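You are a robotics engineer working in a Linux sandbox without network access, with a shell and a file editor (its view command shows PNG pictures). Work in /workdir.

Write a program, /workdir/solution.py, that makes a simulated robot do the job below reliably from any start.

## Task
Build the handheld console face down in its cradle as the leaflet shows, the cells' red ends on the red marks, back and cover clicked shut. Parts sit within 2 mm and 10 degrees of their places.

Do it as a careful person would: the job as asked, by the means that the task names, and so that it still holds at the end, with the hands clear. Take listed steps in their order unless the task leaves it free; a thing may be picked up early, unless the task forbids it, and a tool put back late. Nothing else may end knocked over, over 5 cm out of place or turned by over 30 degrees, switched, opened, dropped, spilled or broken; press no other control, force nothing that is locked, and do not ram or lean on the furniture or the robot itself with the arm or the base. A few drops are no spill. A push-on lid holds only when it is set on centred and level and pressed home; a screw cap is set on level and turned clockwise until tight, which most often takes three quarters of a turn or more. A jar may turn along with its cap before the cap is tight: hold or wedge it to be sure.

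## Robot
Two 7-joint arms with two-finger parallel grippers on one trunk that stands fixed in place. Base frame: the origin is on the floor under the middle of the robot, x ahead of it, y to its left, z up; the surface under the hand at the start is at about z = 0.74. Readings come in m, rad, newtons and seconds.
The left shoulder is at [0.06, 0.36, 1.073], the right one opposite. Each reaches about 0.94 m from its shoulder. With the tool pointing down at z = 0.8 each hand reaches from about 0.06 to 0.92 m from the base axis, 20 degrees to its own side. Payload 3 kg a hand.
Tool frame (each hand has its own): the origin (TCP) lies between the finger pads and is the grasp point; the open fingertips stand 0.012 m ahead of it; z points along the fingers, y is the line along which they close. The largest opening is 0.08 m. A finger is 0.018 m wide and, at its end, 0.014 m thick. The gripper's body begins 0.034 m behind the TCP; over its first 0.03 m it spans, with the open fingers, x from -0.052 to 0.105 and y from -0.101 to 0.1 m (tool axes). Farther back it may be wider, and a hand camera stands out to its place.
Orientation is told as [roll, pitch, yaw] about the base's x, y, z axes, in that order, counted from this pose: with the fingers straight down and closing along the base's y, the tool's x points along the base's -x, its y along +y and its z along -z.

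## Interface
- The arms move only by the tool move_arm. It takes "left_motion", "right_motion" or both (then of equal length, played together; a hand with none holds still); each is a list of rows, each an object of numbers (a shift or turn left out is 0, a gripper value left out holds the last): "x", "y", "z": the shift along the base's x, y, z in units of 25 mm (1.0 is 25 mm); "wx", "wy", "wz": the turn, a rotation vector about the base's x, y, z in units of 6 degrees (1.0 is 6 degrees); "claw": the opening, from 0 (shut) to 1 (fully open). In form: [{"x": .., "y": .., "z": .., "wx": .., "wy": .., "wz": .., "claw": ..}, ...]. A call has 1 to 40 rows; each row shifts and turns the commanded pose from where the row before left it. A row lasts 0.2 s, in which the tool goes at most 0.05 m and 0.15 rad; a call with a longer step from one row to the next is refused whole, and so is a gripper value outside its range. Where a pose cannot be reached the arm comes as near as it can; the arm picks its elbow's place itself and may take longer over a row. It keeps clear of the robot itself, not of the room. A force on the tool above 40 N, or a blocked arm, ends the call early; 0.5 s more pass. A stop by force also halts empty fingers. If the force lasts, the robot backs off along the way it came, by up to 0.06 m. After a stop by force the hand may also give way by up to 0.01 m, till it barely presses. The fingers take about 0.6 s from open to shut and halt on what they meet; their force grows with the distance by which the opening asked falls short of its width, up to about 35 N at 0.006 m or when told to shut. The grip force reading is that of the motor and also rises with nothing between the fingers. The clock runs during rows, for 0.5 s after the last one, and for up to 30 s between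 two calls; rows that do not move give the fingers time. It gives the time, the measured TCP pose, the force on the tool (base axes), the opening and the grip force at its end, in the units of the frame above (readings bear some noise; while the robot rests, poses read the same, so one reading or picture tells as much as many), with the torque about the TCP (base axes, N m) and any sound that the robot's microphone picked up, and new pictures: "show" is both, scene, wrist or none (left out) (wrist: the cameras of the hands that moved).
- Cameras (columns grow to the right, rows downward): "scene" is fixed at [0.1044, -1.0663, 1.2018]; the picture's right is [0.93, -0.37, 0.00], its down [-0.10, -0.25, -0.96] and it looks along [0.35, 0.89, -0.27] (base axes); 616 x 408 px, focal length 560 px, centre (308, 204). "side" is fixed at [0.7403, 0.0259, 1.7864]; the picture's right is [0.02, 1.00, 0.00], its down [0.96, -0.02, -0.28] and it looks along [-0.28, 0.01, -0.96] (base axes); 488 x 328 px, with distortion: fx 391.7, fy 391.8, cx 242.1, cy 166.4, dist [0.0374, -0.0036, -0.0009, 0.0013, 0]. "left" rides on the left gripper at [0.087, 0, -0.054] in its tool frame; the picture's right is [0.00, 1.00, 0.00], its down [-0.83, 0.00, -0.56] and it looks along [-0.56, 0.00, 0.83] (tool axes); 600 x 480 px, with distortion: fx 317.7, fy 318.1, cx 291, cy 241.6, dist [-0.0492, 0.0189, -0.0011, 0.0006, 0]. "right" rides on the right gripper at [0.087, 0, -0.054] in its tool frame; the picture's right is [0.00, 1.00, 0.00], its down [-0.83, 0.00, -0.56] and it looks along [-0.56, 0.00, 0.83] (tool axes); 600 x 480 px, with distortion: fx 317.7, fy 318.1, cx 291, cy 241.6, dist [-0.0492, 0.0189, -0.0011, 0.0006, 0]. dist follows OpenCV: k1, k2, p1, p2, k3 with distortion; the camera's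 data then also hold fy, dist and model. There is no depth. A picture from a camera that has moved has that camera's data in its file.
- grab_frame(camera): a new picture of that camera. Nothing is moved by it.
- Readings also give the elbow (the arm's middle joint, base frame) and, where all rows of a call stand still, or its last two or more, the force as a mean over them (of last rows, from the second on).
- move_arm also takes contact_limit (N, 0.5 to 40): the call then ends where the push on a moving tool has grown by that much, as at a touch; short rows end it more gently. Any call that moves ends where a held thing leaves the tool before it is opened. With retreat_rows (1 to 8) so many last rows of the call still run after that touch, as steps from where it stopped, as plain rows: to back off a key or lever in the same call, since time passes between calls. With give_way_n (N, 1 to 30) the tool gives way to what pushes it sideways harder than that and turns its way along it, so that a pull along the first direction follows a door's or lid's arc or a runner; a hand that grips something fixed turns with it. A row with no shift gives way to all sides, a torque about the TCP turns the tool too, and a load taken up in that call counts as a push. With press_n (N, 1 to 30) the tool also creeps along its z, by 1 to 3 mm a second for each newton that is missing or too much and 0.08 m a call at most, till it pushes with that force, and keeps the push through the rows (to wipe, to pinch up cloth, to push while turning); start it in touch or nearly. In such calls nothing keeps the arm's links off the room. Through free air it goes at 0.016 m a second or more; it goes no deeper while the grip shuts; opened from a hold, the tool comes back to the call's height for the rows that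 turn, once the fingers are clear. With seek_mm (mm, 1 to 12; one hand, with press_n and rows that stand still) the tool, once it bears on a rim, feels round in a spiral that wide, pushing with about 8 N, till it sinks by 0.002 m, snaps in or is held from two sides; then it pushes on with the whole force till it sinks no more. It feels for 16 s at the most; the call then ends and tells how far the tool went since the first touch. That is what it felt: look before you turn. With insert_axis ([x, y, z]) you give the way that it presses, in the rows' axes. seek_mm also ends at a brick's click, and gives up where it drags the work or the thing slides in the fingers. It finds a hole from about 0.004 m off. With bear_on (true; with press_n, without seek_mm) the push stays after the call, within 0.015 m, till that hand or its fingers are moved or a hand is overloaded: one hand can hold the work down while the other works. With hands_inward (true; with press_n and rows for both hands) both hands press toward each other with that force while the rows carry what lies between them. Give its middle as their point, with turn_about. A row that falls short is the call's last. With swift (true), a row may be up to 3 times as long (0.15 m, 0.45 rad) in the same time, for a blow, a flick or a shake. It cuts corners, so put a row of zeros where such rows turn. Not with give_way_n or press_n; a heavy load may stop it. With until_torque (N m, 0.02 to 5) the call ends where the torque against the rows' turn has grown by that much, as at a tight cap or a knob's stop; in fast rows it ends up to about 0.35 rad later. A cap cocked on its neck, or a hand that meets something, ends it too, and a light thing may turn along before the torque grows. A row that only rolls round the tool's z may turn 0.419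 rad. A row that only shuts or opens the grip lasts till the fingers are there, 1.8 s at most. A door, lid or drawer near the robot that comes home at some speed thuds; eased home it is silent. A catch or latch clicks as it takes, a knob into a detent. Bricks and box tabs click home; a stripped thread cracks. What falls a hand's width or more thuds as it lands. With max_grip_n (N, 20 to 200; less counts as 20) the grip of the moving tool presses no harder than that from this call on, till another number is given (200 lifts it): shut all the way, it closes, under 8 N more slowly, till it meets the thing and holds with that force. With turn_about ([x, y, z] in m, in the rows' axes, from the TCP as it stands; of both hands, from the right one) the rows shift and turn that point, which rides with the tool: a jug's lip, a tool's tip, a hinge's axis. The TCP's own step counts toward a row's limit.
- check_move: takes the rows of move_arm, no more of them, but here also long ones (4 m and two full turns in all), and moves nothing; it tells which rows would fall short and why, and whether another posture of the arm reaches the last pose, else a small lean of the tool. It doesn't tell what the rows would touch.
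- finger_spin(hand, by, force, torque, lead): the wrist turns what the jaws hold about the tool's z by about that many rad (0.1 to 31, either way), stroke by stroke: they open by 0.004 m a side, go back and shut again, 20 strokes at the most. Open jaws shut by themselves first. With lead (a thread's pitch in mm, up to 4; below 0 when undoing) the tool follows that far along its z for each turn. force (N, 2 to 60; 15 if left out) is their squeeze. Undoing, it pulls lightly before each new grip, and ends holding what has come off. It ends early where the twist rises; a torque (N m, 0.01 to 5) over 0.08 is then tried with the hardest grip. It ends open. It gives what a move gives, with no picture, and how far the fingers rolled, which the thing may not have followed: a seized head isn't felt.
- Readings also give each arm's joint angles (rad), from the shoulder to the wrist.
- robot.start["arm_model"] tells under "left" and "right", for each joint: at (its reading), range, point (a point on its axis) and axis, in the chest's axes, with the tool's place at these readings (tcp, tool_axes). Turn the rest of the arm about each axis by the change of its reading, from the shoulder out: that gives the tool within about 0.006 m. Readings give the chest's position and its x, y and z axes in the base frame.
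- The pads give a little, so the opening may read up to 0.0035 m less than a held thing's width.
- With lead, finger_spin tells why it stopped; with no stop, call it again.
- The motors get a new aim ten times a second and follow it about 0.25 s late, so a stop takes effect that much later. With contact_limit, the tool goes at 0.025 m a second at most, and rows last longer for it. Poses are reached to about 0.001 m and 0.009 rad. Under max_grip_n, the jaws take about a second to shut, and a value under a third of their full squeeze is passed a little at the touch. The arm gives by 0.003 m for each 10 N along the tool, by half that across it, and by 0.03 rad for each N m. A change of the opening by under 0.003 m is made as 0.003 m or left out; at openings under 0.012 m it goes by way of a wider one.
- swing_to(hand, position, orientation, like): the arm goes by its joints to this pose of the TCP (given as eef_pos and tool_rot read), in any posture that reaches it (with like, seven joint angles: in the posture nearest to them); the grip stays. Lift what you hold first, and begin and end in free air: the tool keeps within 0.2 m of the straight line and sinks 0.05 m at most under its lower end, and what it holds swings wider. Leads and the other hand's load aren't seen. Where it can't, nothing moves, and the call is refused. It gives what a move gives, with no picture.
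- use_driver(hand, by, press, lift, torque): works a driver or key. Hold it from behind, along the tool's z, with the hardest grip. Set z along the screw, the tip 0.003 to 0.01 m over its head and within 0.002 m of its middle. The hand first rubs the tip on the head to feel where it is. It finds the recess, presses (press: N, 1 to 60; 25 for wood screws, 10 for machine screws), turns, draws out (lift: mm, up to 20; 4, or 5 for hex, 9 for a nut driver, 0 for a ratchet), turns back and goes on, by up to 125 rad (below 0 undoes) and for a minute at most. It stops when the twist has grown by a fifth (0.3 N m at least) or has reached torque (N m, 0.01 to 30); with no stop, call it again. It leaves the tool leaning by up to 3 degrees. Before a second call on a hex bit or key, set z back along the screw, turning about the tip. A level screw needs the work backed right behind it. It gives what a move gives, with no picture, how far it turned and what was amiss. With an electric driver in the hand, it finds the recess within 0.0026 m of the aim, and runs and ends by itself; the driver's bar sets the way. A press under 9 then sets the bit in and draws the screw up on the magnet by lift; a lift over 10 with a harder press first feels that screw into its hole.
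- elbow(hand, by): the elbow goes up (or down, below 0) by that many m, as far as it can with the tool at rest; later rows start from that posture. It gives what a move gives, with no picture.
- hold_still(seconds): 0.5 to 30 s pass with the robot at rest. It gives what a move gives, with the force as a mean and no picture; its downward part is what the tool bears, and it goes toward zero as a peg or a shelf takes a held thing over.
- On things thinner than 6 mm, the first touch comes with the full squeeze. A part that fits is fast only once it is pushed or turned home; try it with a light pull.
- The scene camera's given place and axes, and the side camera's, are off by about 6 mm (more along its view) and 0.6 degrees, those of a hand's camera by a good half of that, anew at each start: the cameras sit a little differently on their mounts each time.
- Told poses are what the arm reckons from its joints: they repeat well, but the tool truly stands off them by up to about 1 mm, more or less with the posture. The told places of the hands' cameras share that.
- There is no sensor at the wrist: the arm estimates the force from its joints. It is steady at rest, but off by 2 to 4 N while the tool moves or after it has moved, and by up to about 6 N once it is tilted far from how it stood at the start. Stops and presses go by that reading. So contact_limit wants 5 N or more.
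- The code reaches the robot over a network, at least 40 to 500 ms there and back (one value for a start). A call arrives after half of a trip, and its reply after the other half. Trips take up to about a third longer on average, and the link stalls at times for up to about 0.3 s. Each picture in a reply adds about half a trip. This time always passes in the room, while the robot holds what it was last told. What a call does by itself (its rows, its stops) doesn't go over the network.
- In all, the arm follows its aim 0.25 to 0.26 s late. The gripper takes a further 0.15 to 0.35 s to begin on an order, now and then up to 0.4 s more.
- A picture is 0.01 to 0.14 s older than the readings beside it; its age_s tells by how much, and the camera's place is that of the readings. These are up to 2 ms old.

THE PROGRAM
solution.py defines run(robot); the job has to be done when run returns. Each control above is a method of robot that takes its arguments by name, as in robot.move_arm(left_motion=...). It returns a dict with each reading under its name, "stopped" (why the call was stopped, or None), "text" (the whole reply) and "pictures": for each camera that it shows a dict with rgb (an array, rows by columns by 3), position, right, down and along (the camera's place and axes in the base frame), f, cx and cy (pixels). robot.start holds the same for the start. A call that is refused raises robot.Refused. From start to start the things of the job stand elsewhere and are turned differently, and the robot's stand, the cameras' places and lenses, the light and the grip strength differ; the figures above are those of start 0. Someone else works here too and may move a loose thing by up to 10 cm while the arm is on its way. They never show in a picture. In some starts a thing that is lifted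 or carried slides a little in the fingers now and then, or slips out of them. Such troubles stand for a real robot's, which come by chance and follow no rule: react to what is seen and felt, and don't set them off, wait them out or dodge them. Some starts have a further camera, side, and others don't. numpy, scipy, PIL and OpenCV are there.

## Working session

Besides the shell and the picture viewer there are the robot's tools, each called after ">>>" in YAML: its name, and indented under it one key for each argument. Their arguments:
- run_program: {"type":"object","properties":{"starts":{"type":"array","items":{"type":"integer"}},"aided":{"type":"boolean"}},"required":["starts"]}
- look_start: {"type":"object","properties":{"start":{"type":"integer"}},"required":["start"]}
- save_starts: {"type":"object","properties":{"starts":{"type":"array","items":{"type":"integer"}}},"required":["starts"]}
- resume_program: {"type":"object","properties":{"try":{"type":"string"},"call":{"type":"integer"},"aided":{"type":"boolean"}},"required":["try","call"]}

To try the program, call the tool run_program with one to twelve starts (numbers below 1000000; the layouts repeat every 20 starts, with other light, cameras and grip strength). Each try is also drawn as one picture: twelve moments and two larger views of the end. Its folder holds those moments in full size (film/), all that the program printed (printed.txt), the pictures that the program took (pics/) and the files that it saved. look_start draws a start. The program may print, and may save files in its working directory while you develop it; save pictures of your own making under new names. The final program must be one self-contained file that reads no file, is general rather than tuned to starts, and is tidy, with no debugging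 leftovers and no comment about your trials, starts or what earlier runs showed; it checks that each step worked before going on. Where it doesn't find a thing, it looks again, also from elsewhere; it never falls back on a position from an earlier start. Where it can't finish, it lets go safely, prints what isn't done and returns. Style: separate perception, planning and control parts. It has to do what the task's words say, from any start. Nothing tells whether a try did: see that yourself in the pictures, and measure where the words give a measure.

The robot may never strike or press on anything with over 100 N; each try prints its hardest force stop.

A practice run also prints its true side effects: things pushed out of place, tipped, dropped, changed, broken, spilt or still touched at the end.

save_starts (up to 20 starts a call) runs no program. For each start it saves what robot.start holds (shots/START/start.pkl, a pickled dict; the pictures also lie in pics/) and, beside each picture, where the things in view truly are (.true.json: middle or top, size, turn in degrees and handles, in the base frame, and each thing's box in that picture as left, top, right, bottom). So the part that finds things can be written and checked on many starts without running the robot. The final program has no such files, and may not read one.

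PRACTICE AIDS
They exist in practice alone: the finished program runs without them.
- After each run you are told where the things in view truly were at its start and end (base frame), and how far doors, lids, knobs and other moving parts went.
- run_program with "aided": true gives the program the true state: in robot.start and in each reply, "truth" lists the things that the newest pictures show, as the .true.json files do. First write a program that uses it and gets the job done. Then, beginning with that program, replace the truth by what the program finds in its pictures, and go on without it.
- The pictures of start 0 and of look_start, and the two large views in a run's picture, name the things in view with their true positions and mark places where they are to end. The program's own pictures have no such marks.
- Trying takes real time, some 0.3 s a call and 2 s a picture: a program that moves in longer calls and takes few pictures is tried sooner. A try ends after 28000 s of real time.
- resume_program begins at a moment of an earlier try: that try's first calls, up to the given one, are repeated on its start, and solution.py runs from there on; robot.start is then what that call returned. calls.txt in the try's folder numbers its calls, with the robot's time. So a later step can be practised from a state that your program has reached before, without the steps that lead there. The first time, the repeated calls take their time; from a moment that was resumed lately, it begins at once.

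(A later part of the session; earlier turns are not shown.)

```bash
mkdir -p /workdir/src; cd /workdir; cat > src/a_geom.py <<'E'
import cv2
import numpy as np
from scipy.spatial.transform import Rotation

# ======================================================================
# Geometry. Lengths are in mm, angles in degrees, poses are 4 x 4 matrices.
# ======================================================================

EX, EY, EZ = np.eye(3)


def unit(v):
    return v / np.linalg.norm(v, axis=-1, keepdims=True)


def frame(position=(0, 0, 0), axes=np.eye(3)):
    pose = np.eye(4)
    pose[:3, :3], pose[:3, 3] = axes, position
    return pose


def turn(axis, degrees):
    return frame(axes=Rotation.from_rotvec(np.radians(degrees) * np.asarray(axis, float)).as_matrix())


def level(x, y, z, yaw=0.0):
    return frame((x, y, z)) @ turn(EZ, yaw)


def inverse(pose):
    return frame(-pose[:3, :3].T @ pose[:3, 3], pose[:3, :3].T)


def carry(pose, points):
    return np.asarray(points, float) @ pose[:3, :3].T + pose[:3, 3]


def shifted(pose, by):
    return frame(pose[:3, 3] + by, pose[:3, :3])


def nudged(pose, twist):
    """The pose shifted by twist[:3] and turned about its own origin by twist[3:] (rad)."""
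    return frame(pose[:3, 3] + twist[:3], Rotation.from_rotvec(twist[3:]).as_matrix() @ pose[:3, :3])


def twist_between(a, b):
    return np.r_[b[:3, 3] - a[:3, 3], Rotation.from_matrix(b[:3, :3] @ a[:3, :3].T).as_rotvec()]


def gap_between(a, b):
    """Distance and angle from one pose to another."""
    twist = twist_between(a, b)
    return np.linalg.norm(twist[:3]), np.degrees(np.linalg.norm(twist[3:]))


def yaw_of(pose):
    return np.degrees(np.arctan2(pose[1, 0] - pose[0, 1], pose[0, 0] + pose[1, 1]))


def tilt_of(pose):
    return np.degrees(np.arccos(np.clip(pose[2, 2], -1, 1)))


def wrap(degrees):
    return (degrees + 180) % 360 - 180


class Solid:
    """A box, or a cylinder round its z. Its role is 'body', 'hole' or 'print'."""

    def __init__(self, pose, half, is_round=False, role='body'):
        self.pose, self.half, self.is_round, self.role = pose, np.array(half, float), is_round, role

    def moved(self, pose):
        return Solid(pose @ self.pose, self.half, self.is_round, self.role)

    def distance(self, points):
        """Signed distance of points from the surface, below zero inside."""
        p = (points - self.pose[:3, 3]) @ self.pose[:3, :3]
        if self.is_round:
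            q = np.stack([np.hypot(p[..., 0], p[..., 1]) - self.half[0], abs(p[..., 2]) - self.half[2]], -1)
        else:
            q = abs(p) - self.half
        return np.linalg.norm(np.maximum(q, 0), axis=-1) + np.minimum(q.max(-1), 0)

    def hides(self, points, eye, margin=-0.08):
        """Which of the points have this solid between themselves and the eye."""
        start = (eye - self.pose[:3, 3]) @ self.pose[:3, :3]
        ray = (points - eye) @ self.pose[:3, :3] + 1e-9
        half = self.half + margin
        a, b = (-half - start) / ray, (half - start) / ray
        enter, leave = np.minimum(a, b).max(1), np.maximum(a, b).min(1)
        if self.is_round:
            square = (ray[:, :2] ** 2).sum(1)
            middle = -(ray[:, :2] @ start[:2]) / square
            spread = middle ** 2 - (start[:2] @ start[:2] - half[0] ** 2) / square
            root = np.sqrt(np.maximum(spread, 0))
            enter, leave = np.maximum(enter, middle - root), np.minimum(leave, middle + root)
        return (enter < leave) & (enter < 1) & (leave > 0)

    def edges(self, step):
        """Points along the edges, each with the normals of the two faces that meet there."""
        rows = []
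        ends = (-1, 1) if self.role == 'body' else (1,)
        if self.is_round:
            count = max(12, int(2 * np.pi * self.half[0] / step))
            angle = np.arange(count) * 2 * np.pi / count
            out = np.c_[np.cos(angle), np.sin(angle), 0 * angle]
            for s in ends:
                rows.append(np.stack([out * self.half[0] + s * self.half[2] * EZ, out, 0 * out + s * EZ], 1))
        else:
            axes = np.eye(3)
            for i, j, k in ((0, 1, 2), (1, 0, 2), (2, 0, 1))[:3 if self.role == 'body' else 2]:
                count = max(1, int(round(2 * self.half[i] / step)))
                line = ((np.arange(count) + 0.5) * 2 / count - 1)[:, None] * self.half[i] * axes[i]
                for sj in (-1, 1):
                    for sk in ends if k == 2 else (-1, 1):
                        a, b = sj * axes[j], sk * axes[k]
                        rows.append(np.stack([line + (a + b) * self.half, 0 * line + a, 0 * line + b], 1))
        rows = np.concatenate(rows) @ self.pose[:3, :3].T
        return rows[:, 0] + self.pose[:3, 3], rows[:, 1], rows[:, 2]

    def limbs(self, eye, step):
        """The two outline lines of a cylinder's side, as points and tangents."""
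        e = (eye - self.pose[:3, 3]) @ self.pose[:3, :3]
        spread = np.arccos(min(1.0, self.half[0] / max(np.hypot(e[0], e[1]), 1e-6)))
        count = max(1, int(round(2 * self.half[2] / step)))
        line = ((np.arange(count) + 0.5) * 2 / count - 1)[:, None] * self.half[2] * EZ
        angles = np.arctan2(e[1], e[0]) + np.array([-spread, spread])
        points = np.concatenate([line + self.half[0] * np.array([np.cos(a), np.sin(a), 0]) for a in angles])
        return carry(self.pose, points), np.tile(self.pose[:3, 2], (len(points), 1))

    def skin(self, step):
        """Points spread over the surface."""
        grid = np.stack(np.meshgrid(*[np.linspace(-h, h, int(2 * h / step) + 2) for h in self.half]), -1)
        points = grid.reshape(-1, 3)
        points = points[(abs(points) > self.half - 1e-6).any(1)]
        if self.is_round:
            points[:, :2] *= (abs(points[:, :2]).max(1) / (np.hypot(*points[:, :2].T) + 1e-9))[:, None]
        return carry(self.pose, points)


def box(x, y, z, role='body'):
    """A box from its ranges; a single number r stands for (-r, r)."""
    low, high = np.array([sorted(r) if np.ndim(r) else (-r, r) for r in (x, y, z)], float).T
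    return Solid(frame((low + high) / 2), (high - low) / 2, role=role)


def disc(x, y, radius, z, role='body'):
    return Solid(frame((x, y, (z[0] + z[1]) / 2)), (radius, radius, abs(z[1] - z[0]) / 2), True, role)


class Shape:
    """A rigid thing made of solids, with the points on its edges that a camera can follow."""

    def __init__(self, solids, step=1.0):
        self.solids, self.step = solids, step
        self.bodies = [s for s in solids if s.role == 'body']
        points, tangents = [], []
        for solid in solids:
            p, a, b = solid.edges(step)
            filled = sum(self.contains(p + 0.1 * (i * a + j * b)).astype(int) for i in (-1, 1) for j in (-1, 1))
            real = filled == 2 if solid.role == 'print' else filled % 2 == 1
            points.append(p[real])
            tangents.append(np.cross(a, b)[real])
        self.points, self.tangents = np.concatenate(points), np.concatenate(tangents)
        self.skin = np.concatenate([s.skin(1.5 * step) for s in self.bodies])
        self.radius = np.linalg.norm(self.skin, axis=1).max()

    def contains(self, points):
        inside = np.any([s.distance(points) < 0 for s in self.bodies], 0)
        for solid in self.solids:
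            if solid.role == 'hole':
                inside &= solid.distance(points) > 0
        return inside

    def placed(self, pose):
        return [s.moved(pose) for s in self.bodies]

    def seen_edges(self, eye):
        """The edge points and tangents that an eye (in the shape's axes) sees."""
        limbs = [s.limbs(eye, self.step) for s in self.bodies if s.is_round]
        points = np.concatenate([self.points] + [p for p, _ in limbs])
        tangents = np.concatenate([self.tangents] + [t for _, t in limbs])
        seen = ~np.any([s.hides(points, eye) for s in self.bodies], 0)
        return points[seen], tangents[seen]
E
cat > src/dev_view.py <<'E'
from a_geom import *
class View:
    def __init__(self, picture, mount=np.eye(4)):
        self.rgb = np.asarray(picture['rgb'])
        axes = np.array([picture['right'], picture['down'], picture['along']]).T
        self.told = frame(1000 * np.array(picture['position']), Rotation.from_matrix(axes).as_matrix())
        self.pose = self.told @ mount
        self.focal = np.array([picture['f'], picture.get('fy', picture['f'])])
        self.centre = np.array([picture['cx'], picture['cy']])
        self.dist = np.array(picture.get('dist', np.zeros(5)), float)
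        self.smooth = cv2.GaussianBlur(self.rgb.astype(np.float32), (0, 0), 0.7)
    @property
    def eye(self): return self.pose[:3, 3]
    def project(self, points):
        p = (points - self.eye) @ self.pose[:3, :3]
        x, y = np.clip(p[..., :2] / np.maximum(p[..., 2:], 1.0), -2, 2).T
        k1, k2, p1, p2, k3 = self.dist
        r = x * x + y * y
        k = 1 + r * (k1 + r * (k2 + r * k3))
        return np.stack([x * k + 2 * p1 * x * y + p2 * (r + 2 * x * x), y * k + 2 * p2 * x * y + p1 * (r + 2 * y * y)]).T * self.focal + self.centre
    def rays(self, pixels):
        flat = (np.atleast_2d(pixels) - self.centre) / self.focal
        flat = cv2.undistortPoints(flat[:, None], np.eye(3), self.dist)[:, 0]
        return unit(np.c_[flat, np.ones(len(flat))] @ self.pose[:3, :3].T)
    def on_level(self, pixels, z):
        rays = self.rays(pixels)
        return self.eye + rays * ((z - self.eye[2]) / rays[:, 2:])
    def shows(self, pixels, margin=3):
        return ((pixels > margin) & (pixels < np.array(self.rgb.shape[1::-1]) - 1 - margin)).all(-1)
def match(view, points, tangents, reach):
    """returns index, offset px, strength, gradient (world, px/mm)"""
    uv = view.project(points)
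    d = view.project(points + 0.1 * tangents) - uv
    ok = view.shows(uv, reach + 2)
    n = unit(np.c_[-d[:, 1], d[:, 0]] + 1e-12)
    s = np.arange(-reach - 1, reach + 1.01, 0.5)
    grid = (uv[:, None] + s[:, None] * n[:, None]).astype(np.float32)
    t = np.c_[n[:, 1], -n[:, 0]].astype(np.float32)[:, None]
    prof = sum(cv2.remap(view.smooth, grid + k * t, None, cv2.INTER_CUBIC) for k in (-1, 0, 1)) / 3
    g = np.linalg.norm(prof[:, 2:] - prof[:, :-2], axis=2)
    s = s[2:-2]
    mid = g[:, 1:-1]
    peak = (mid >= g[:, :-2]) & (mid > g[:, 2:])
    score = peak * np.sqrt(mid) * np.exp(-0.5 * (s / (0.6 * reach)) ** 2)
    k = score.argmax(1); i = np.arange(len(k))
    a, b, c = g[i, k], g[i, k + 1], g[i, k + 2]
    off = s[k] + 0.25 * (a - c) / np.minimum(a - 2 * b + c, -1e-6)
    ok &= score[i, k] > 0
    G = np.stack([((view.project(points + 0.05 * e) - uv) * n).sum(1) / 0.05 for e in np.eye(3)], 1)
    return ok, np.where(ok, off, 0), b * ok, G
def load(path):
    import json
    j=json.load(open(path[:-4]+'.json')); j['rgb']=cv2.imread(path)[:,:,::-1].copy(); return j
def weights(off,st,reach):
    return st**2/(st**2+8**2)/(1+(off/(0.25*reach))**2)**2
def calibrate(views,shape,pose,mount,reaches=(10,10,8,6,6,4,4,3,2,2,2),slop=0.3):
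    n=len(views); offs=np.zeros((n,6))
    for reach in reaches:
        H=np.zeros((12+6*n,)*2); b=np.zeros(12+6*n); res=[]
        for k,v in enumerate(views):
            v.pose=nudged(v.told@mount,offs[k])
            p,t=shape.seen_edges(carry(inverse(pose),v.eye)); p=carry(pose,p); t=t@pose[:3,:3].T
            ok,off,st,G=match(v,p,t,reach); w=weights(off,st,reach)*0.3
            Jc=-np.c_[G,np.cross(p-v.eye,G)]; R=v.pose[:3,:3]
            J=np.zeros((len(p),12+6*n)); J[:,:6]=np.c_[G,np.cross(p-pose[:3,3],G)]; J[:,6:9]=Jc[:,:3]@R; J[:,9:12]=Jc[:,3:]@R; J[:,12+6*k:18+6*k]=Jc
            H+=J.T@(J*w[:,None]); b+=J.T@(w*off); res.append(np.sqrt((w*off**2).sum()/w.sum()))
        pr=np.tile(1/np.array([slop]*3+[slop/400]*3)**2,n); H[12:,12:]+=np.diag(pr); b[12:]-=pr*offs.ravel()
        H[:12,:12]+=np.diag(1/np.array([30]*3+[.01,.01,1]+[5]*3+[.01]*3)**2)
        x=np.linalg.solve(H,b); pose=nudged(pose,x[:6]); mount=mount@nudged(np.eye(4),x[6:12]); offs+=x[12:].reshape(n,6)
    for k,v in enumerate(views): v.pose=nudged(v.told@mount,offs[k])
    return pose,mount,offs,np.array(res)
def draw(view,items,P=None,half=None,size=400,gamma=0.65):
    if P is None: k=size/600; M=np.array([[k,0,0],[0,k,0.]]); sh=(size,int(size*.8))
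    else:
        P=np.array(P,float); uv=view.project(P); d=(P-view.eye)@view.pose[:3,2]; k=size/(2*half*view.focal[0]/d); M=np.array([[k,0,size/2-k*uv[0]],[0,k,size/2-k*uv[1]]]); sh=(size,size)
    im=cv2.warpAffine(view.rgb[:,:,::-1].copy(),M,sh,flags=cv2.INTER_CUBIC); im=np.clip(255*(im/230.)**gamma,0,255).astype(np.uint8)
    for shape,pose in items:
        p,t=shape.seen_edges(carry(inverse(pose),view.eye)); q=view.project(carry(pose,p))@M[:,:2].T+M[:,2]
        for u in q: cv2.circle(im,tuple(int(round(a*8)) for a in u),5,(255,0,255),-1,cv2.LINE_AA,3)
    return im
def grid(ims,cols,name):
    h=max(i.shape[0] for i in ims); w=max(i.shape[1] for i in ims)
    M=np.zeros(((len(ims)+cols-1)//cols*h,cols*w,3),np.uint8)
    for k,i in enumerate(ims): M[k//cols*h:k//cols*h+i.shape[0],k%cols*w:k%cols*w+i.shape[1]]=i
    cv2.imwrite('/workdir/view/'+name+'.png',M)
def tri(obs):
    A=np.zeros((3,3));b=np.zeros(3)
    for c,uv in obs:
        r=c.rays(np.array(uv,float))[0]; M=np.eye(3)-np.outer(r,r); A+=M; b+=M@c.eye
    return np.linalg.solve(A,b)
E
cat > tools/m1.py <<'E'
import sys; sys.path.insert(0,'src')
from dev_view import *
np.set_printoptions(precision=2,suppress=True,linewidth=150)
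P='runs/003_start10/pics/'
V=[View(load(P+f'{i:03d}_left.png')) for i in (15,17,18,19,21,22,23,24,27,29,32,33,38)]
sh=Shape([box(40,80,(0,2)),box((-12,28),29,(0,2),'print'),box((-40,-38),80,(0,14)),box(40,(78,80),(0,14)),box(40,(-78,-80),(0,14))],2)
pose,mount,offs,res=calibrate(V,sh,level(587,91,760),np.eye(4),slop=0.1)
print(pose[:3,3],twist_between(np.eye(4),pose)[3:]*57.3,twist_between(np.eye(4),mount)*[1,1,1,57.3,57.3,57.3],res); print(offs[:,:3].T)
a,b=V[0],V[2]
F=dict(wall_end=[(94,425),(1214,425)],wall_end2=[(364,425),(1481,425)],xb1=[(20,258),(1141,256)],xb2=[(117,359),(1243,359)],xh=[(32,295),(1154,293)],xh2=[(81,270),(1206,269)],rb1=[(356,261),(1484,261)],rb2=[(459,358),(1584,357)],h1=[(381,288),(1509,287)],h2=[(433,330),(1558,328)],sb1=[(181,188),(1310,188)],sb2=[(289,228),(1419,227)],s1=[(193,199),(1324,198)],s2=[(274,217),(1405,216)],spk=[(410,215),(1537,216)],
post1=[(463,379),(1604,377)],post2=[(-2,378),(1137,379)],pin1=[(323,205),(1488,203)],pin2=[(8,207),(1168,205)],pp1=[(441,270),(1584,272)],pp2=[(373,346),(1517,346)],pp3=[(93,265),(1233,264)],pp4=[(14,349),(1151,349)],ribL=[(133,257),(1260,256)],ribR=[(339,383),(1469,382)],r3=[(141,245),(1269,244)],r4=[(330,244),(1460,244)],r5=[(141,397),(1269,396)],shr=[(375,400),(1505,399)],shr2=[(439,400),(1569,399)],clip=[(105,171),(1258,170)],clip2=[(335,171),(1493,170)],clip3=[(105,417),(1258,417)])
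for k,(p,q) in F.items():
    print(k,carry(inverse(pose),tri([(a,np.array(p)/1.35),(b,(np.array(q)-[810,0])/1.35)])))
E
python3 tools/m1.py
```

```text
[588.04  91.5  759.96] [-0.16 -0.53  0.03] [-0.03 -0.15 -0.86 -0.4  -0.12  0.03] [0.36 0.35 0.35 0.41 0.28 0.42 0.32 0.41 0.34 0.3  0.31 0.3  0.31]
[[ 0.01 -0.03 -0.05  0.08  0.12  0.11 -0.07 -0.08 -0.01 -0.02  0.05 -0.03 -0.08]
 [ 0.03 -0.01 -0.03 -0.03  0.    0.02  0.03 -0.03  0.01  0.03 -0.02 -0.01 -0.  ]
 [ 0.03  0.04  0.03 -0.   -0.01 -0.   -0.08 -0.07  0.01  0.01 -0.    0.01  0.03]]
wall_end [ 41.64 -47.03   3.97]
wall_end2 [42.24 40.31  1.92]
xb1 [-11.83 -69.76   5.94]
xb2 [ 20.37 -37.99   5.76]
xh [ -0.13 -65.69   6.07]
xh2 [ -7.78 -49.49   6.08]
rb1 [-10.16  38.29   6.41]
rb2 [20.08 70.05  7.37]
h1 [-1.83 46.05  6.86]
h2 [11.17 62.1   6.76]
sb1 [-33.19 -16.92   6.35]
sb2 [-20.66  17.39   6.46]
s1 [-29.67 -12.76   7.02]
s2 [-24.01  12.78   6.84]
spk [-24.27  55.06   7.17]
post1 [25.69 70.2  14.  ]
post2 [ 25.6  -69.91  13.62]
pin1 [-24.11  30.26  20.32]
pin2 [-23.8  -60.13  20.62]
pp1 [-6.01 63.77 14.3 ]
pp2 [16.11 43.83 13.29]
pp3 [ -8.5  -41.48  11.78]
pp4 [ 16.86 -65.89  12.47]
ribL [-11.82 -32.62   5.85]
ribR [27.73 32.99  7.07]
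r3 [-15.53 -29.84   6.17]
r4 [-15.4   30.27   6.89]
r5 [ 32.09 -29.94   6.27]
shr [32.97 44.13  7.78]
shr2 [32.87 63.68  9.11]
clip [-35.11 -34.51  16.63]
clip2 [-34.36  33.31  18.17]
clip3 [ 36.38 -34.69  16.56]
```

```bash
cd /workdir; cat >> src/dev_view.py <<'E'
def metrology(views,poses,make,par,reaches=(4,3,3,2,2),fixed=(),prior=1.0):
    """fit the numbers in dict par of make(par)->solids"""
    keys=[k for k in par if k not in fixed]; par=dict(par); p0=dict(par)
    for reach in reaches:
        sol=make(par); sh=Shape(sol,0.8)
        alts=[make({**par,k:par[k]+0.01}) for k in keys]
        H=np.zeros((len(keys),)*2); b=np.zeros(len(keys))
        for v,pose in zip(views,poses):
            p,t=sh.seen_edges(carry(inverse(pose),v.eye))
            D=np.array([abs(s.distance(p)) for s in sol])
            # owner: the solid on whose edge the point lies
            E=[]
            for s in sol:
                l=carry(inverse(s.pose),p)
                if s.is_round: e=abs(np.hypot(l[:,0],l[:,1])-s.half[0])+np.maximum(abs(l[:,2])-s.half[2],0)
                else: e=np.sort(abs(abs(l)-s.half),1)[:,1]+np.maximum(abs(l)-s.half,0).sum(1)
                E.append(e)
            own=np.argmin(E,0)
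            ok,off,st,G=match(v,carry(pose,p),t@pose[:3,:3].T,reach); w=weights(off,st,reach); G=G@pose[:3,:3]
            J=np.zeros((len(p),len(keys)))
            for i,s in enumerate(sol):
                m=own==i
                if not m.any(): continue
                l=carry(inverse(s.pose),p[m])/s.half
                for j,a in enumerate(alts):
                    if np.allclose(a[i].half,s.half,atol=1e-5,rtol=0) and np.allclose(a[i].pose,s.pose,atol=1e-5,rtol=0): continue
                    J[m,j]=((carry(a[i].pose,l*a[i].half)-p[m])*G[m]).sum(1)/0.01
            H+=J.T@(J*w[:,None]); b+=J.T@(w*off)
        H+=np.eye(len(keys))*prior*5
        x=np.linalg.solve(H,b)
        for k,d in zip(keys,x): par[k]+=d
    sd=np.sqrt(np.diag(np.linalg.inv(H)))
    return par,dict(zip(keys,sd))
def show(par,sd): print('  '.join(f"{k}={v:.2f}"+('?' if sd.get(k,0)>0.15 else '') for k,v in par.items()))
E
cat > tools/m2.py <<'E'
import sys,pickle; sys.path.insert(0,'src')
from dev_view import *
np.set_printoptions(precision=2,suppress=True,linewidth=150)
P='runs/003_start10/pics/'
V=[View(load(P+f'{i:03d}_left.png')) for i in (15,17,18,19,21,22,23,24,27,29,32,33,38)]
par=dict(fl=2,W=40,L=80,wt=2,H=14,wx0=-12,wx1=28,wy=29,wz=2,g0=42,g1=68,gz=4,
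 cbx=4,cby=-54,cbh=16,bz=6,ca=12,cw=4.1,rbx0=-10,rbx1=20,rby0=38,rby1=70,h1x=-2,h1y=46,h2x=11,h2y=62,hr=5.3,
 sbx=-27,sbw=6.3,sbl=17,shw=2.9,sh0=3,sh1=12.8,spx=-24,spy=55,spo=11.5,spi=9.6,spz=6,
 pox=26,poy=70,por=2.6,poz=13.5,p1x=-24,p1y=30,p2y=-60,pr=4,pz=13.5,pir=1.7,piz=18,
 q1x=-6,q1y=64,q2x=16,q2y=44,q3x=-8.5,q3y=-41.5,q4x=16.5,q4y=-66.5,qr=2.6,qz=8,qir=1.2,qiz=11.5,
 ry0=31.5,ry1=33.5,rx0=-12,rx1=28,rz=6,nx0=-16.5,nx1=-14.5,fx0=30.5,fx1=32.5,ny0=20.5,ny1=30,
 kx0=32,kx1=34,ky0=44,ky1=64,kz=8,cx0=34.5,cx1=37,cy0=21,cy1=35,cz=17,ey0=74.5,ey1=77,ex=8)
def make(p):
    g=type('P',(),p)
    s=[box(g.W,g.L,(0,g.fl)),box((g.wx0,g.wx1),g.wy,(0,g.wz),'print'),box((-g.W,-g.W+g.wt),g.L,(0,g.H)),box((g.W-g.wt,g.W),g.g0,(0,g.H)),box((g.W-g.wt,g.W),g.L,(0,g.gz))]
    for k in(1,-1):
        s+=[box(g.W,(k*(g.L-g.wt),k*g.L),(0,g.H)),box((g.W-g.wt,g.W),(k*g.g1,k*g.L),(0,g.H)),box((g.sbx-g.shw,g.sbx+g.shw),(k*g.sh0,k*g.sh1),(-1,g.bz),'hole'),disc(g.pox,k*g.poy,g.por,(0,g.poz)),
         box((g.rx0,g.rx1),(k*g.ry0,k*g.ry1),(0,g.rz)),box((g.nx0,g.nx1),(k*g.ny0,k*g.ny1),(0,g.rz)),box((g.fx0,g.fx1),(k*g.ny0,k*g.ny1),(0,g.rz)),box((g.kx0,g.kx1),(k*g.ky0,k*g.ky1),(0,g.kz)),
         box((g.cx0,g.cx1),(k*g.cy0,k*g.cy1),(0,g.cz)),box((-g.cx0,-g.cx1),(k*g.cy0,k*g.cy1),(0,g.cz)),box(g.ex,(k*g.ey0,k*g.ey1),(0,g.cz))]
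    s+=[box((g.cbx-g.cbh,g.cbx+g.cbh),(g.cby-g.cbh,g.cby+g.cbh),(0,g.bz)),box((g.cbx-g.ca,g.cbx+g.ca),(g.cby-g.cw,g.cby+g.cw),(-1,g.bz),'hole'),box((g.cbx-g.cw,g.cbx+g.cw),(g.cby-g.ca,g.cby+g.ca),(-1,g.bz),'hole'),
      box((g.rbx0,g.rbx1),(g.rby0,g.rby1),(0,g.bz)),disc(g.h1x,g.h1y,g.hr,(-1,g.bz),'hole'),disc(g.h2x,g.h2y,g.hr,(-1,g.bz),'hole'),box((g.sbx-g.sbw,g.sbx+g.sbw),g.sbl,(0,g.bz)),
      disc(g.spx,g.spy,g.spo,(0,g.spz)),disc(g.spx,g.spy,g.spi,(2,g.spz),'hole')]
    for y in(g.p1y,g.p2y): s+=[disc(g.p1x,y,g.pr,(0,g.pz)),disc(g.p1x,y,g.pir,(0,g.piz))]
    for x,y in((g.q1x,g.q1y),(g.q2x,g.q2y),(g.q3x,g.q3y),(g.q4x,g.q4y)): s+=[disc(x,y,g.qr,(0,g.qz)),disc(x,y,g.qir,(0,g.qiz))]
    return s
pose,mount=level(587,91,760),np.eye(4)
for it in range(5):
    sh=Shape(make(par),1.5)
    pose,mount,offs,res=calibrate(V,sh,pose,mount,slop=0.15,reaches=(8,6,4,4,3,2) if it==0 else (3,2,2))
    print(pose[:3,3],twist_between(np.eye(4),pose)[3:]*57.3,twist_between(np.eye(4),mount)*[1,1,1,57.3,57.3,57.3],res.mean())
    par,sd=metrology(V,[pose]*len(V),make,par,fixed=('fl',),reaches=(4,3,2) if it<2 else (2,2))
show(par,sd); print(offs[:,:3].T)
sh=Shape(make(par),0.7)
pickle.dump((par,pose,mount),open('data/shell.pkl','wb'))
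grid([draw(V[3],[(sh,pose)],carry(pose,[0,-48,6]),45,760),draw(V[11],[(sh,pose)],carry(pose,[0,48,6]),45,760)],2,'a')
E
time python3 tools/m2.py
```

```text
[587.46  91.36 759.76] [-0.19 -0.36  0.02] [ 0.16 -0.54 -0.25 -0.38 -0.17 -0.02] 0.38022019522578393
[587.62  91.36 759.83] [-0.16 -0.25  0.06] [ 0.15 -0.59 -0.38 -0.48 -0.19 -0.05] 0.32547109122281626
[587.71  91.37 759.91] [-0.1  -0.19  0.06] [ 0.15 -0.59 -0.43 -0.54 -0.2  -0.04] 0.26970247166069067
[587.75  91.39 759.9 ] [-0.06 -0.14  0.05] [ 0.15 -0.58 -0.42 -0.54 -0.21 -0.03] 0.24627730173871537
[587.78  91.41 759.87] [-0.04 -0.1   0.04] [ 0.15 -0.59 -0.38 -0.54 -0.21 -0.02] 0.2304603199721202
fl=2.00  W=39.81  L=79.94  wt=2.48  H=13.54  wx0=-11.83?  wx1=28.15?  wy=28.94?  wz=2.32?  g0=40.54  g1=67.59  gz=2.79  cbx=4.14  cby=-54.03  cbh=16.07  bz=6.00  ca=11.92  cw=4.41  rbx0=-10.41  rbx1=19.73  rby0=38.07  rby1=70.27  h1x=-1.83  h1y=46.16  h2x=11.20  h2y=62.18  hr=5.26  sbx=-26.92  sbw=6.06  sbl=17.05  shw=2.95  sh0=3.09  sh1=12.95  spx=-24.39  spy=55.19  spo=11.53  spi=9.41  spz=5.98  pox=25.76  poy=70.19  por=2.59  poz=13.43  p1x=-24.88  p1y=30.12  p2y=-60.05  pr=4.00  pz=13.51  pir=2.01  piz=18.58  q1x=-6.29  q1y=64.25  q2x=15.72  q2y=44.17  q3x=-8.33  q3y=-41.54  q4x=16.69  q4y=-66.60  qr=2.70  qz=8.25  qir=1.55  qiz=11.55  ry0=31.54  ry1=33.27  rx0=-11.91  rx1=28.27  rz=6.06  nx0=-16.36  nx1=-14.34  fx0=30.65  fx1=32.79  ny0=20.04  ny1=30.05  kx0=31.38  kx1=33.72  ky0=44.09  ky1=64.15  kz=8.02  cx0=34.28  cx1=36.92  cy0=20.12  cy1=34.12  cz=16.79  ey0=74.32  ey1=76.95  ex=8.13
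[[-0.01  0.03 -0.03  0.08 -0.    0.06 -0.02 -0.09 -0.    0.02  0.11 -0.09 -0.05]
 [ 0.15  0.01 -0.05 -0.16  0.03  0.02  0.02 -0.   -0.05 -0.01 -0.12  0.13  0.05]
 [ 0.09  0.08  0.05 -0.   -0.1  -0.04  0.04 -0.12  0.01 -0.07 -0.08  0.03  0.11]]
real	0m41.157s
user	1m2.536s
sys	0m0.158s
```

View /workdir/view/a.png

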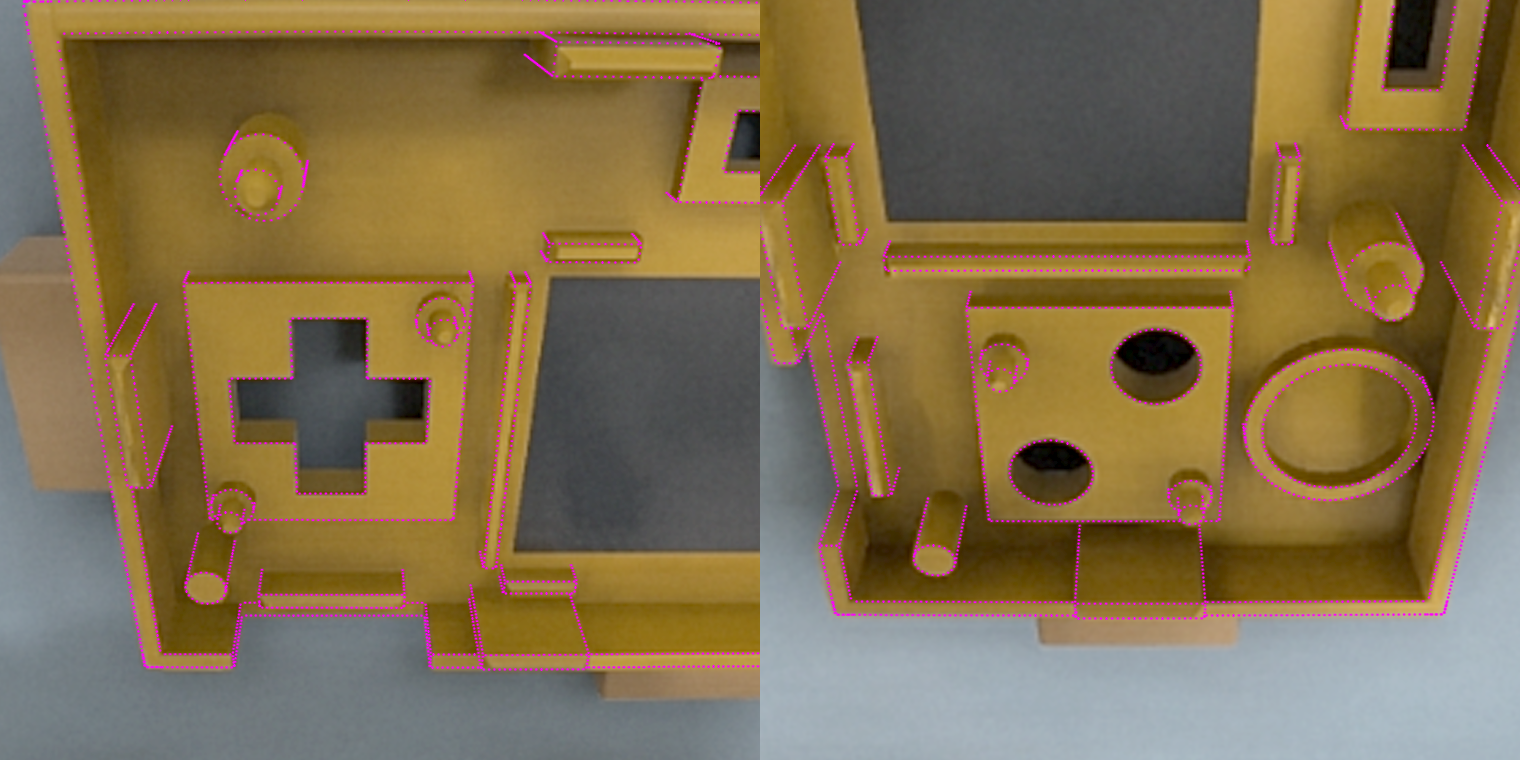

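```bash
cd /workdir; cat > src/b_models.py <<'E'
from a_geom import *
SIDES = (-1, 1)


def front_shell_solids():
    solids = [box(40, 80, (0, 2.5)), box((-12, 28), 29, (0, 2.5), 'print'),
              box((-40, -37.5), 80, (0, 13.5)), box((37.5, 40), 40.5, (0, 13.5)),
              box((-12, 20), (-70, -38), (0, 6)), box((-10.5, 19.5), (38, 70), (0, 6)), box((-33, -21), 17, (0, 6)),
              box((-7.9, 15.9), (-58.4, -49.6), (-1, 6), 'hole'), box((-0.4, 8.4), (-65.9, -42.1), (-1, 6), 'hole'),
              disc(-2, 46, 5.3, (-1, 6), 'hole'), disc(11, 62, 5.3, (-1, 6), 'hole'),
              disc(-24.5, 55, 11.5, (0, 6)), disc(-24.5, 55, 9.4, (2.5, 6), 'hole')]
    for s in SIDES:
        solids += [box(40, (77.5 * s, 80 * s), (0, 13.5)), box((37.5, 40), (67.5 * s, 80 * s), (0, 13.5)),
                   box((-29.9, -24.1), (3.1 * s, 12.9 * s), (-1, 6), 'hole'), disc(25.6, 70 * s, 2.55, (0, 13.5)),
                   box((-12, 28), (31.4 * s, 33.3 * s), (0, 6)), box((-16.4, -14.4), (20 * s, 30 * s), (0, 6)),
                   box((30.4, 32.5), (20 * s, 30 * s), (0, 6)), box((31.3, 33.5), (44 * s, 64 * s), (0, 8)),
                   box((34.3, 36.9), (20 * s, 34 * s), (0, 16.8)), box((-36.9, -34.3), (20 * s, 34 * s), (0, 16.8)),
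                   box(8, (74.3 * s, 76.9 * s), (0, 16.8))]
    for y in (30, -60):
        solids += [disc(-25, y, 4, (0, 13.5)), disc(-25, y, 2, (0, 19))]
    for x, y in ((-6.5, 64), (15.5, 44), (-8.5, -41.5), (16.5, -66.5)):
        solids += [disc(x, y, 2.7, (0, 8.2)), disc(x, y, 1.5, (0, 12))]
    return solids
E
cat >> src/dev_view.py <<'E'
def fit(views,shape,pose,reaches=(8,6,4,3,2,2),sd=(5,5,5,.3,.3,.3)):
    p0=pose; W=1/np.array(sd,float)**2
    for reach in reaches:
        H=np.diag(W); b=W*twist_between(pose,p0)
        for v in views:
            p,t=shape.seen_edges(carry(inverse(pose),v.eye)); p=carry(pose,p); t=t@pose[:3,:3].T
            ok,off,st,G=match(v,p,t,reach); w=weights(off,st,reach)
            J=np.c_[G,np.cross(p-pose[:3,3],G)]; H+=J.T@(J*w[:,None]); b+=J.T@(w*off)
        pose=nudged(pose,np.linalg.solve(H,b))
    return pose
E
cat > tools/m3.py <<'E'
import sys,pickle; sys.path.insert(0,'src')
from dev_view import *
from b_models import *
np.set_printoptions(precision=2,suppress=True,linewidth=150)
P='runs/003_start10/pics/'
log=pickle.load(open('data/log10.pkl','rb'))
sh=Shape(front_shell_solids(),1.5)
M={}
for h,V in(('left',[View(load(P+f'{i:03d}_left.png')) for i in (15,17,18,19,21,22,23,24,27,29,32,33,38)]),('right',[View(e[4]) for e in log if e[0]=='shell'])):
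    pose,mount,offs,res=calibrate(V,sh,level(587,91,760),np.eye(4),slop=0.15,reaches=(12,10,8,6,6,4,4,3,3,2,2,2))
    print(h,pose[:3,3],twist_between(np.eye(4),pose)[3:]*57.3,twist_between(np.eye(4),mount)*[1,1,1,57.3,57.3,57.3],res); M[h]=mount
pickle.dump(M,open('data/mount10.pkl','wb'))
G=lambda p:type('P',(),p)
def blue(p): g=G(p); return [disc(0,0,g.R,(10-g.t,10)),disc(0,0,g.r,(g.z0,10-g.t))]
def strip(p): g=G(p); return [box(g.L,g.W,(10-g.t,10))]+[box((k*g.a,k*g.b),g.w,(g.z0,10-g.t)) for k in(1,-1)]
def shoulder(p): g=G(p); return [box(g.L,(-4.5,-4.5+g.t),(g.f0,g.f1)),box(g.l,(-4.5+g.t,g.w),(g.b0,10))]
def cross(p): g=G(p); return [disc(0,0,g.R,(10-g.t,10)),box(g.a,g.w,(g.z0,10-g.t)),box(g.w,g.a,(g.z0,10-g.t))]
def spk(p): g=G(p); return [disc(0,0,g.R,(g.z0,g.t)),disc(0,0,g.r,(g.t,8))]
def purple(p): g=G(p); return [box(g.a,g.b,(-g.t,0)),disc(g.h1x,g.h1y,g.hr,(-3,0),'hole'),disc(g.h2x,g.h2y,g.hr,(-3,0),'hole')]+[disc(x*g.d,y*g.d,g.dr,(0,g.dz)) for x,y in((1,0),(-1,0),(0,1),(0,-1))]+[disc(x*g.d,y*g.d,g.pr,(0,g.dz),'print') for x,y in((1,0),(-1,0),(0,1),(0,-1))]
def teal(p): g=G(p); return [box(g.a,g.b,(-g.t,0)),disc(g.h1x,g.h1y,g.hr,(-3,0),'hole'),disc(g.h2x,g.h2y,g.hr,(-3,0),'hole')]+[disc(x*g.dx,x*g.dy,g.dr,(0,g.dz)) for x in(1,-1)]+[disc(x*g.dx,x*g.dy,g.pr,(0,g.dz),'print') for x in(1,-1)]
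def screen(p): g=G(p); return [box(g.a,g.b,(-g.t,0)),box((g.x0,g.x1),g.y,(-1,0),'print')]
J=[('blue',blue,dict(R=6.5,r=5,t=2,z0=0),level(490,38,754)),
('strip',strip,dict(L=16,W=4.5,t=2,a=3.5,b=12.5,w=2.5,z0=0),level(516,-28,754,-124)),
('sh_up',shoulder,dict(L=15.5,t=2,f0=0,f1=10,l=13,w=4.5,b0=0),level(558,-297,740,-3)),
('sh_side',shoulder,dict(L=15.5,t=2,f0=0,f1=10,l=13,w=4.5,b0=0),level(394,-64,744.5,89)@turn(EX,90)@level(0,0,-5)),
('cross',cross,dict(R=14,t=2,a=11.5,w=4,z0=0),level(475,-257,754,-127)),
('speaker',spk,dict(R=9,t=3,r=6.5,z0=0),level(707,-279,740)),
('purple',purple,dict(a=16.5,b=17,t=2,h1x=-12.5,h1y=12.5,h2x=12.5,h2y=-12.5,hr=2,d=8,dr=3.3,dz=2,pr=1.8),level(572,-89,764)),
('teal',teal,dict(a=16.5,b=17,t=2,h1x=-11,h1y=10,h2x=11,h2y=-10,hr=2,dx=6.5,dy=8,dr=3.3,dz=2,pr=1.8),level(572,-189,764)),
('screen',screen,dict(a=22,b=31,t=5,x0=8,x1=22,y=9),level(657,-99,766))]
ims=[]
for name,make,par,pose in J:
    V=[View(e[4],M[e[1]]) for e in log if e[0]==name][:3]
    for it in range(5):
        pose=fit(V,Shape(make(par),0.7),pose,reaches=(8,6,4,3) if it==0 else (3,2),sd=(5,5,5,.003,.003,.3))
        par,sd=metrology(V,[pose]*len(V),make,par,reaches=(3,2))
    print(name,pose[:3,3],round(yaw_of(pose),1),round(tilt_of(pose),1)); show(par,sd)
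    s=Shape(make(par),0.7)
    ims+=[draw(v,[(s,pose)],carry(pose,s.skin.mean(0)),s.radius*1.1+2,250) for v in V[:2] if name in('sh_up','sh_side','cross','speaker','purple','teal')]
grid(ims,6,'a')
E
time python3 tools/m3.py
```

```text
left [587.92  91.46 759.93] [-0.03 -0.05  0.03] [ 0.14 -0.53 -0.39 -0.52 -0.21 -0.03] [0.24 0.24 0.24 0.28 0.26 0.26 0.27 0.27 0.23 0.23 0.22 0.23 0.21]
right [587.25  91.12 760.78] [-0.4  -0.91  0.92] [-1.31 -0.32  1.04 -0.68  0.42 -1.21] [0.29 0.29 0.31 0.29 0.34]
blue [490.01  38.56 753.61] 0.5 0.2
R=6.65  r=4.90  t=1.80  z0=0.64?
strip [516.67 -27.38 753.34] -122.6 0.2
L=16.63  W=4.55  t=1.51  a=3.25  b=12.38  w=2.68  z0=0.02?
sh_up [ 558.02 -297.17  739.51] -1.9 0.3
L=15.85?  t=1.65  f0=0.54?  f1=10.04  l=13.31  w=4.81  b0=0.51
sh_side [388.99 -64.17 744.15] 90.2 89.7
L=15.29  t=1.59  f0=0.24  f1=10.05  l=12.77  w=4.41  b0=-0.07
cross [ 475.12 -256.87  753.26] -126.5 0.6
R=14.14  t=2.20  a=11.65  w=3.89  z0=0.59?
speaker [ 706.75 -279.55  739.63] 0.7 0.2
R=9.09  t=2.82  r=6.87  z0=0.17
purple [571.86 -89.11 763.57] 0.9 0.8
a=16.25  b=16.90  t=1.94  h1x=-12.69?  h1y=12.36  h2x=12.50?  h2y=-12.37?  hr=1.85  d=8.09  dr=3.25  dz=1.95  pr=1.72
teal [ 571.99 -189.    763.34] 0.8 0.8
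a=16.83  b=16.81  t=2.17  h1x=-11.15?  h1y=9.79?  h2x=11.24?  h2y=-9.76  hr=1.94  dx=6.30  dy=7.97  dr=3.17  dz=1.79  pr=1.88
screen [656.73 -99.08 766.4 ] 0.9 0.9
a=21.87  b=31.19  t=5.55  x0=6.96?  x1=22.00?  y=10.08
real	0m7.589s
user	0m12.491s
sys	0m0.196s
```

View /workdir/view/a.png

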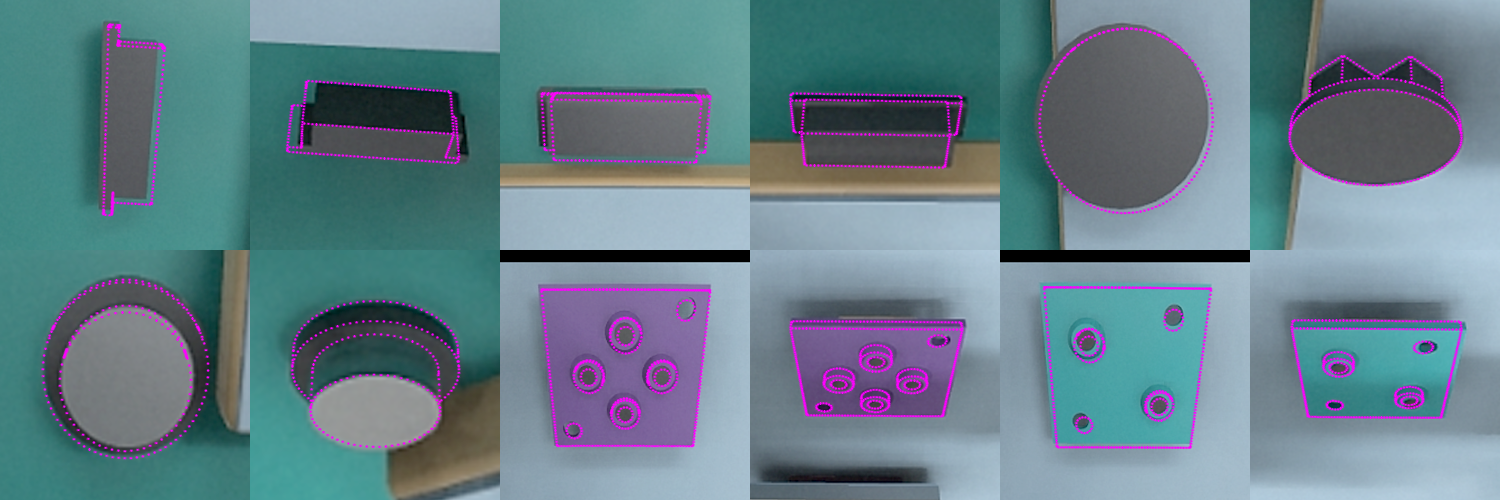

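```bash
cd /workdir; cat > tools/m4.py <<'E'
import sys,pickle; sys.path.insert(0,'src')
from dev_view import *
from b_models import *
np.set_printoptions(precision=2,suppress=True,linewidth=150)
log=pickle.load(open('data/log10.pkl','rb'))
sh=Shape(front_shell_solids(),1.5)
V=[View(e[4]) for e in log if e[0]=='shell']
pose,mount,offs,res=calibrate(V,sh,level(587,91,760),np.eye(4),slop=0.15,reaches=(12,10,8,6,6,4,4,3,3,2,2,2))
print(offs*[1,1,1,57,57,57],res,[e[4]['age_s'] for e in log if e[0]=='shell'])
grid([draw(v,[(sh,pose)],size=520) for v in V],3,'a')
E
python3 tools/m4.py; head -9 runs/004_start10/printed.txt
```

```text
[[-0.11  0.01 -0.06  0.    0.01 -0.  ]
 [ 0.05  0.1  -0.11  0.   -0.    0.  ]
 [-0.28  0.13  0.02  0.01  0.01 -0.01]
 [ 0.43 -0.03  0.04 -0.   -0.02  0.  ]
 [-0.09 -0.21  0.1  -0.    0.    0.  ]] [0.29 0.29 0.31 0.29 0.34] [0.017, 0.045, 0.017, 0.04, 0.038]
[0.5 0.4 1. ] t 3.0 [0.4996, 0.3996, 0.9992] [0.0, 0.0, 0.0] F [-0.28, 0.34, -0.02] w 0.08 0.2 None []
[ 0.5  -0.2   0.85] t 5.9 [0.4996, -0.1999, 0.85] [0.0, 0.0, 0.0] F [-0.97, 0.2, 0.84] w 0.08 0.1 None []
[0.6384 0.141  0.8066] t 9.3 [0.6176, 0.0913, 0.8129] [-0.003, 0.508, 0.0] F [-1.0, 0.2, 2.9] w 0.08 0.1 None []
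[0.6384 0.041  0.8066] t 10.3 [0.6235, 0.0736, 0.8115] [0.002, 0.536, -0.003] F [-1.0, 0.1, 2.0] w 0.08 0.1 None []
[0.5925 0.0814 0.8226] t 13.5 [0.5926, 0.0811, 0.823] [0.0, -0.003, -1.045] F [-0.36, 0.15, 1.39] w 0.08 0.0 None []
[0.5981 0.091  0.8226] t 16.4 [0.5979, 0.0907, 0.8226] [-0.002, 0.003, 0.0] F [0.69, 0.1, 1.48] w 0.08 0.1 None []
[0.587  0.1021 0.8226] t 20.3 [0.586, 0.1022, 0.8224] [0.0, -0.002, 1.571] F [-0.14, -0.31, 1.06] w 0.08 0.0 None []
[0.5574 0.038  0.797 ] t 24.3 [0.5593, 0.0379, 0.7973] [0.005, 0.004, 0.0] F [-0.17, -1.03, 1.96] w 0.08 0.0 None []
[0.492  0.038  0.7966] t 26.0 [0.4916, 0.0375, 0.797] [-0.004, -0.262, -0.002] F [0.53, -0.15, 0.38] w 0.08 0.1 None []
```

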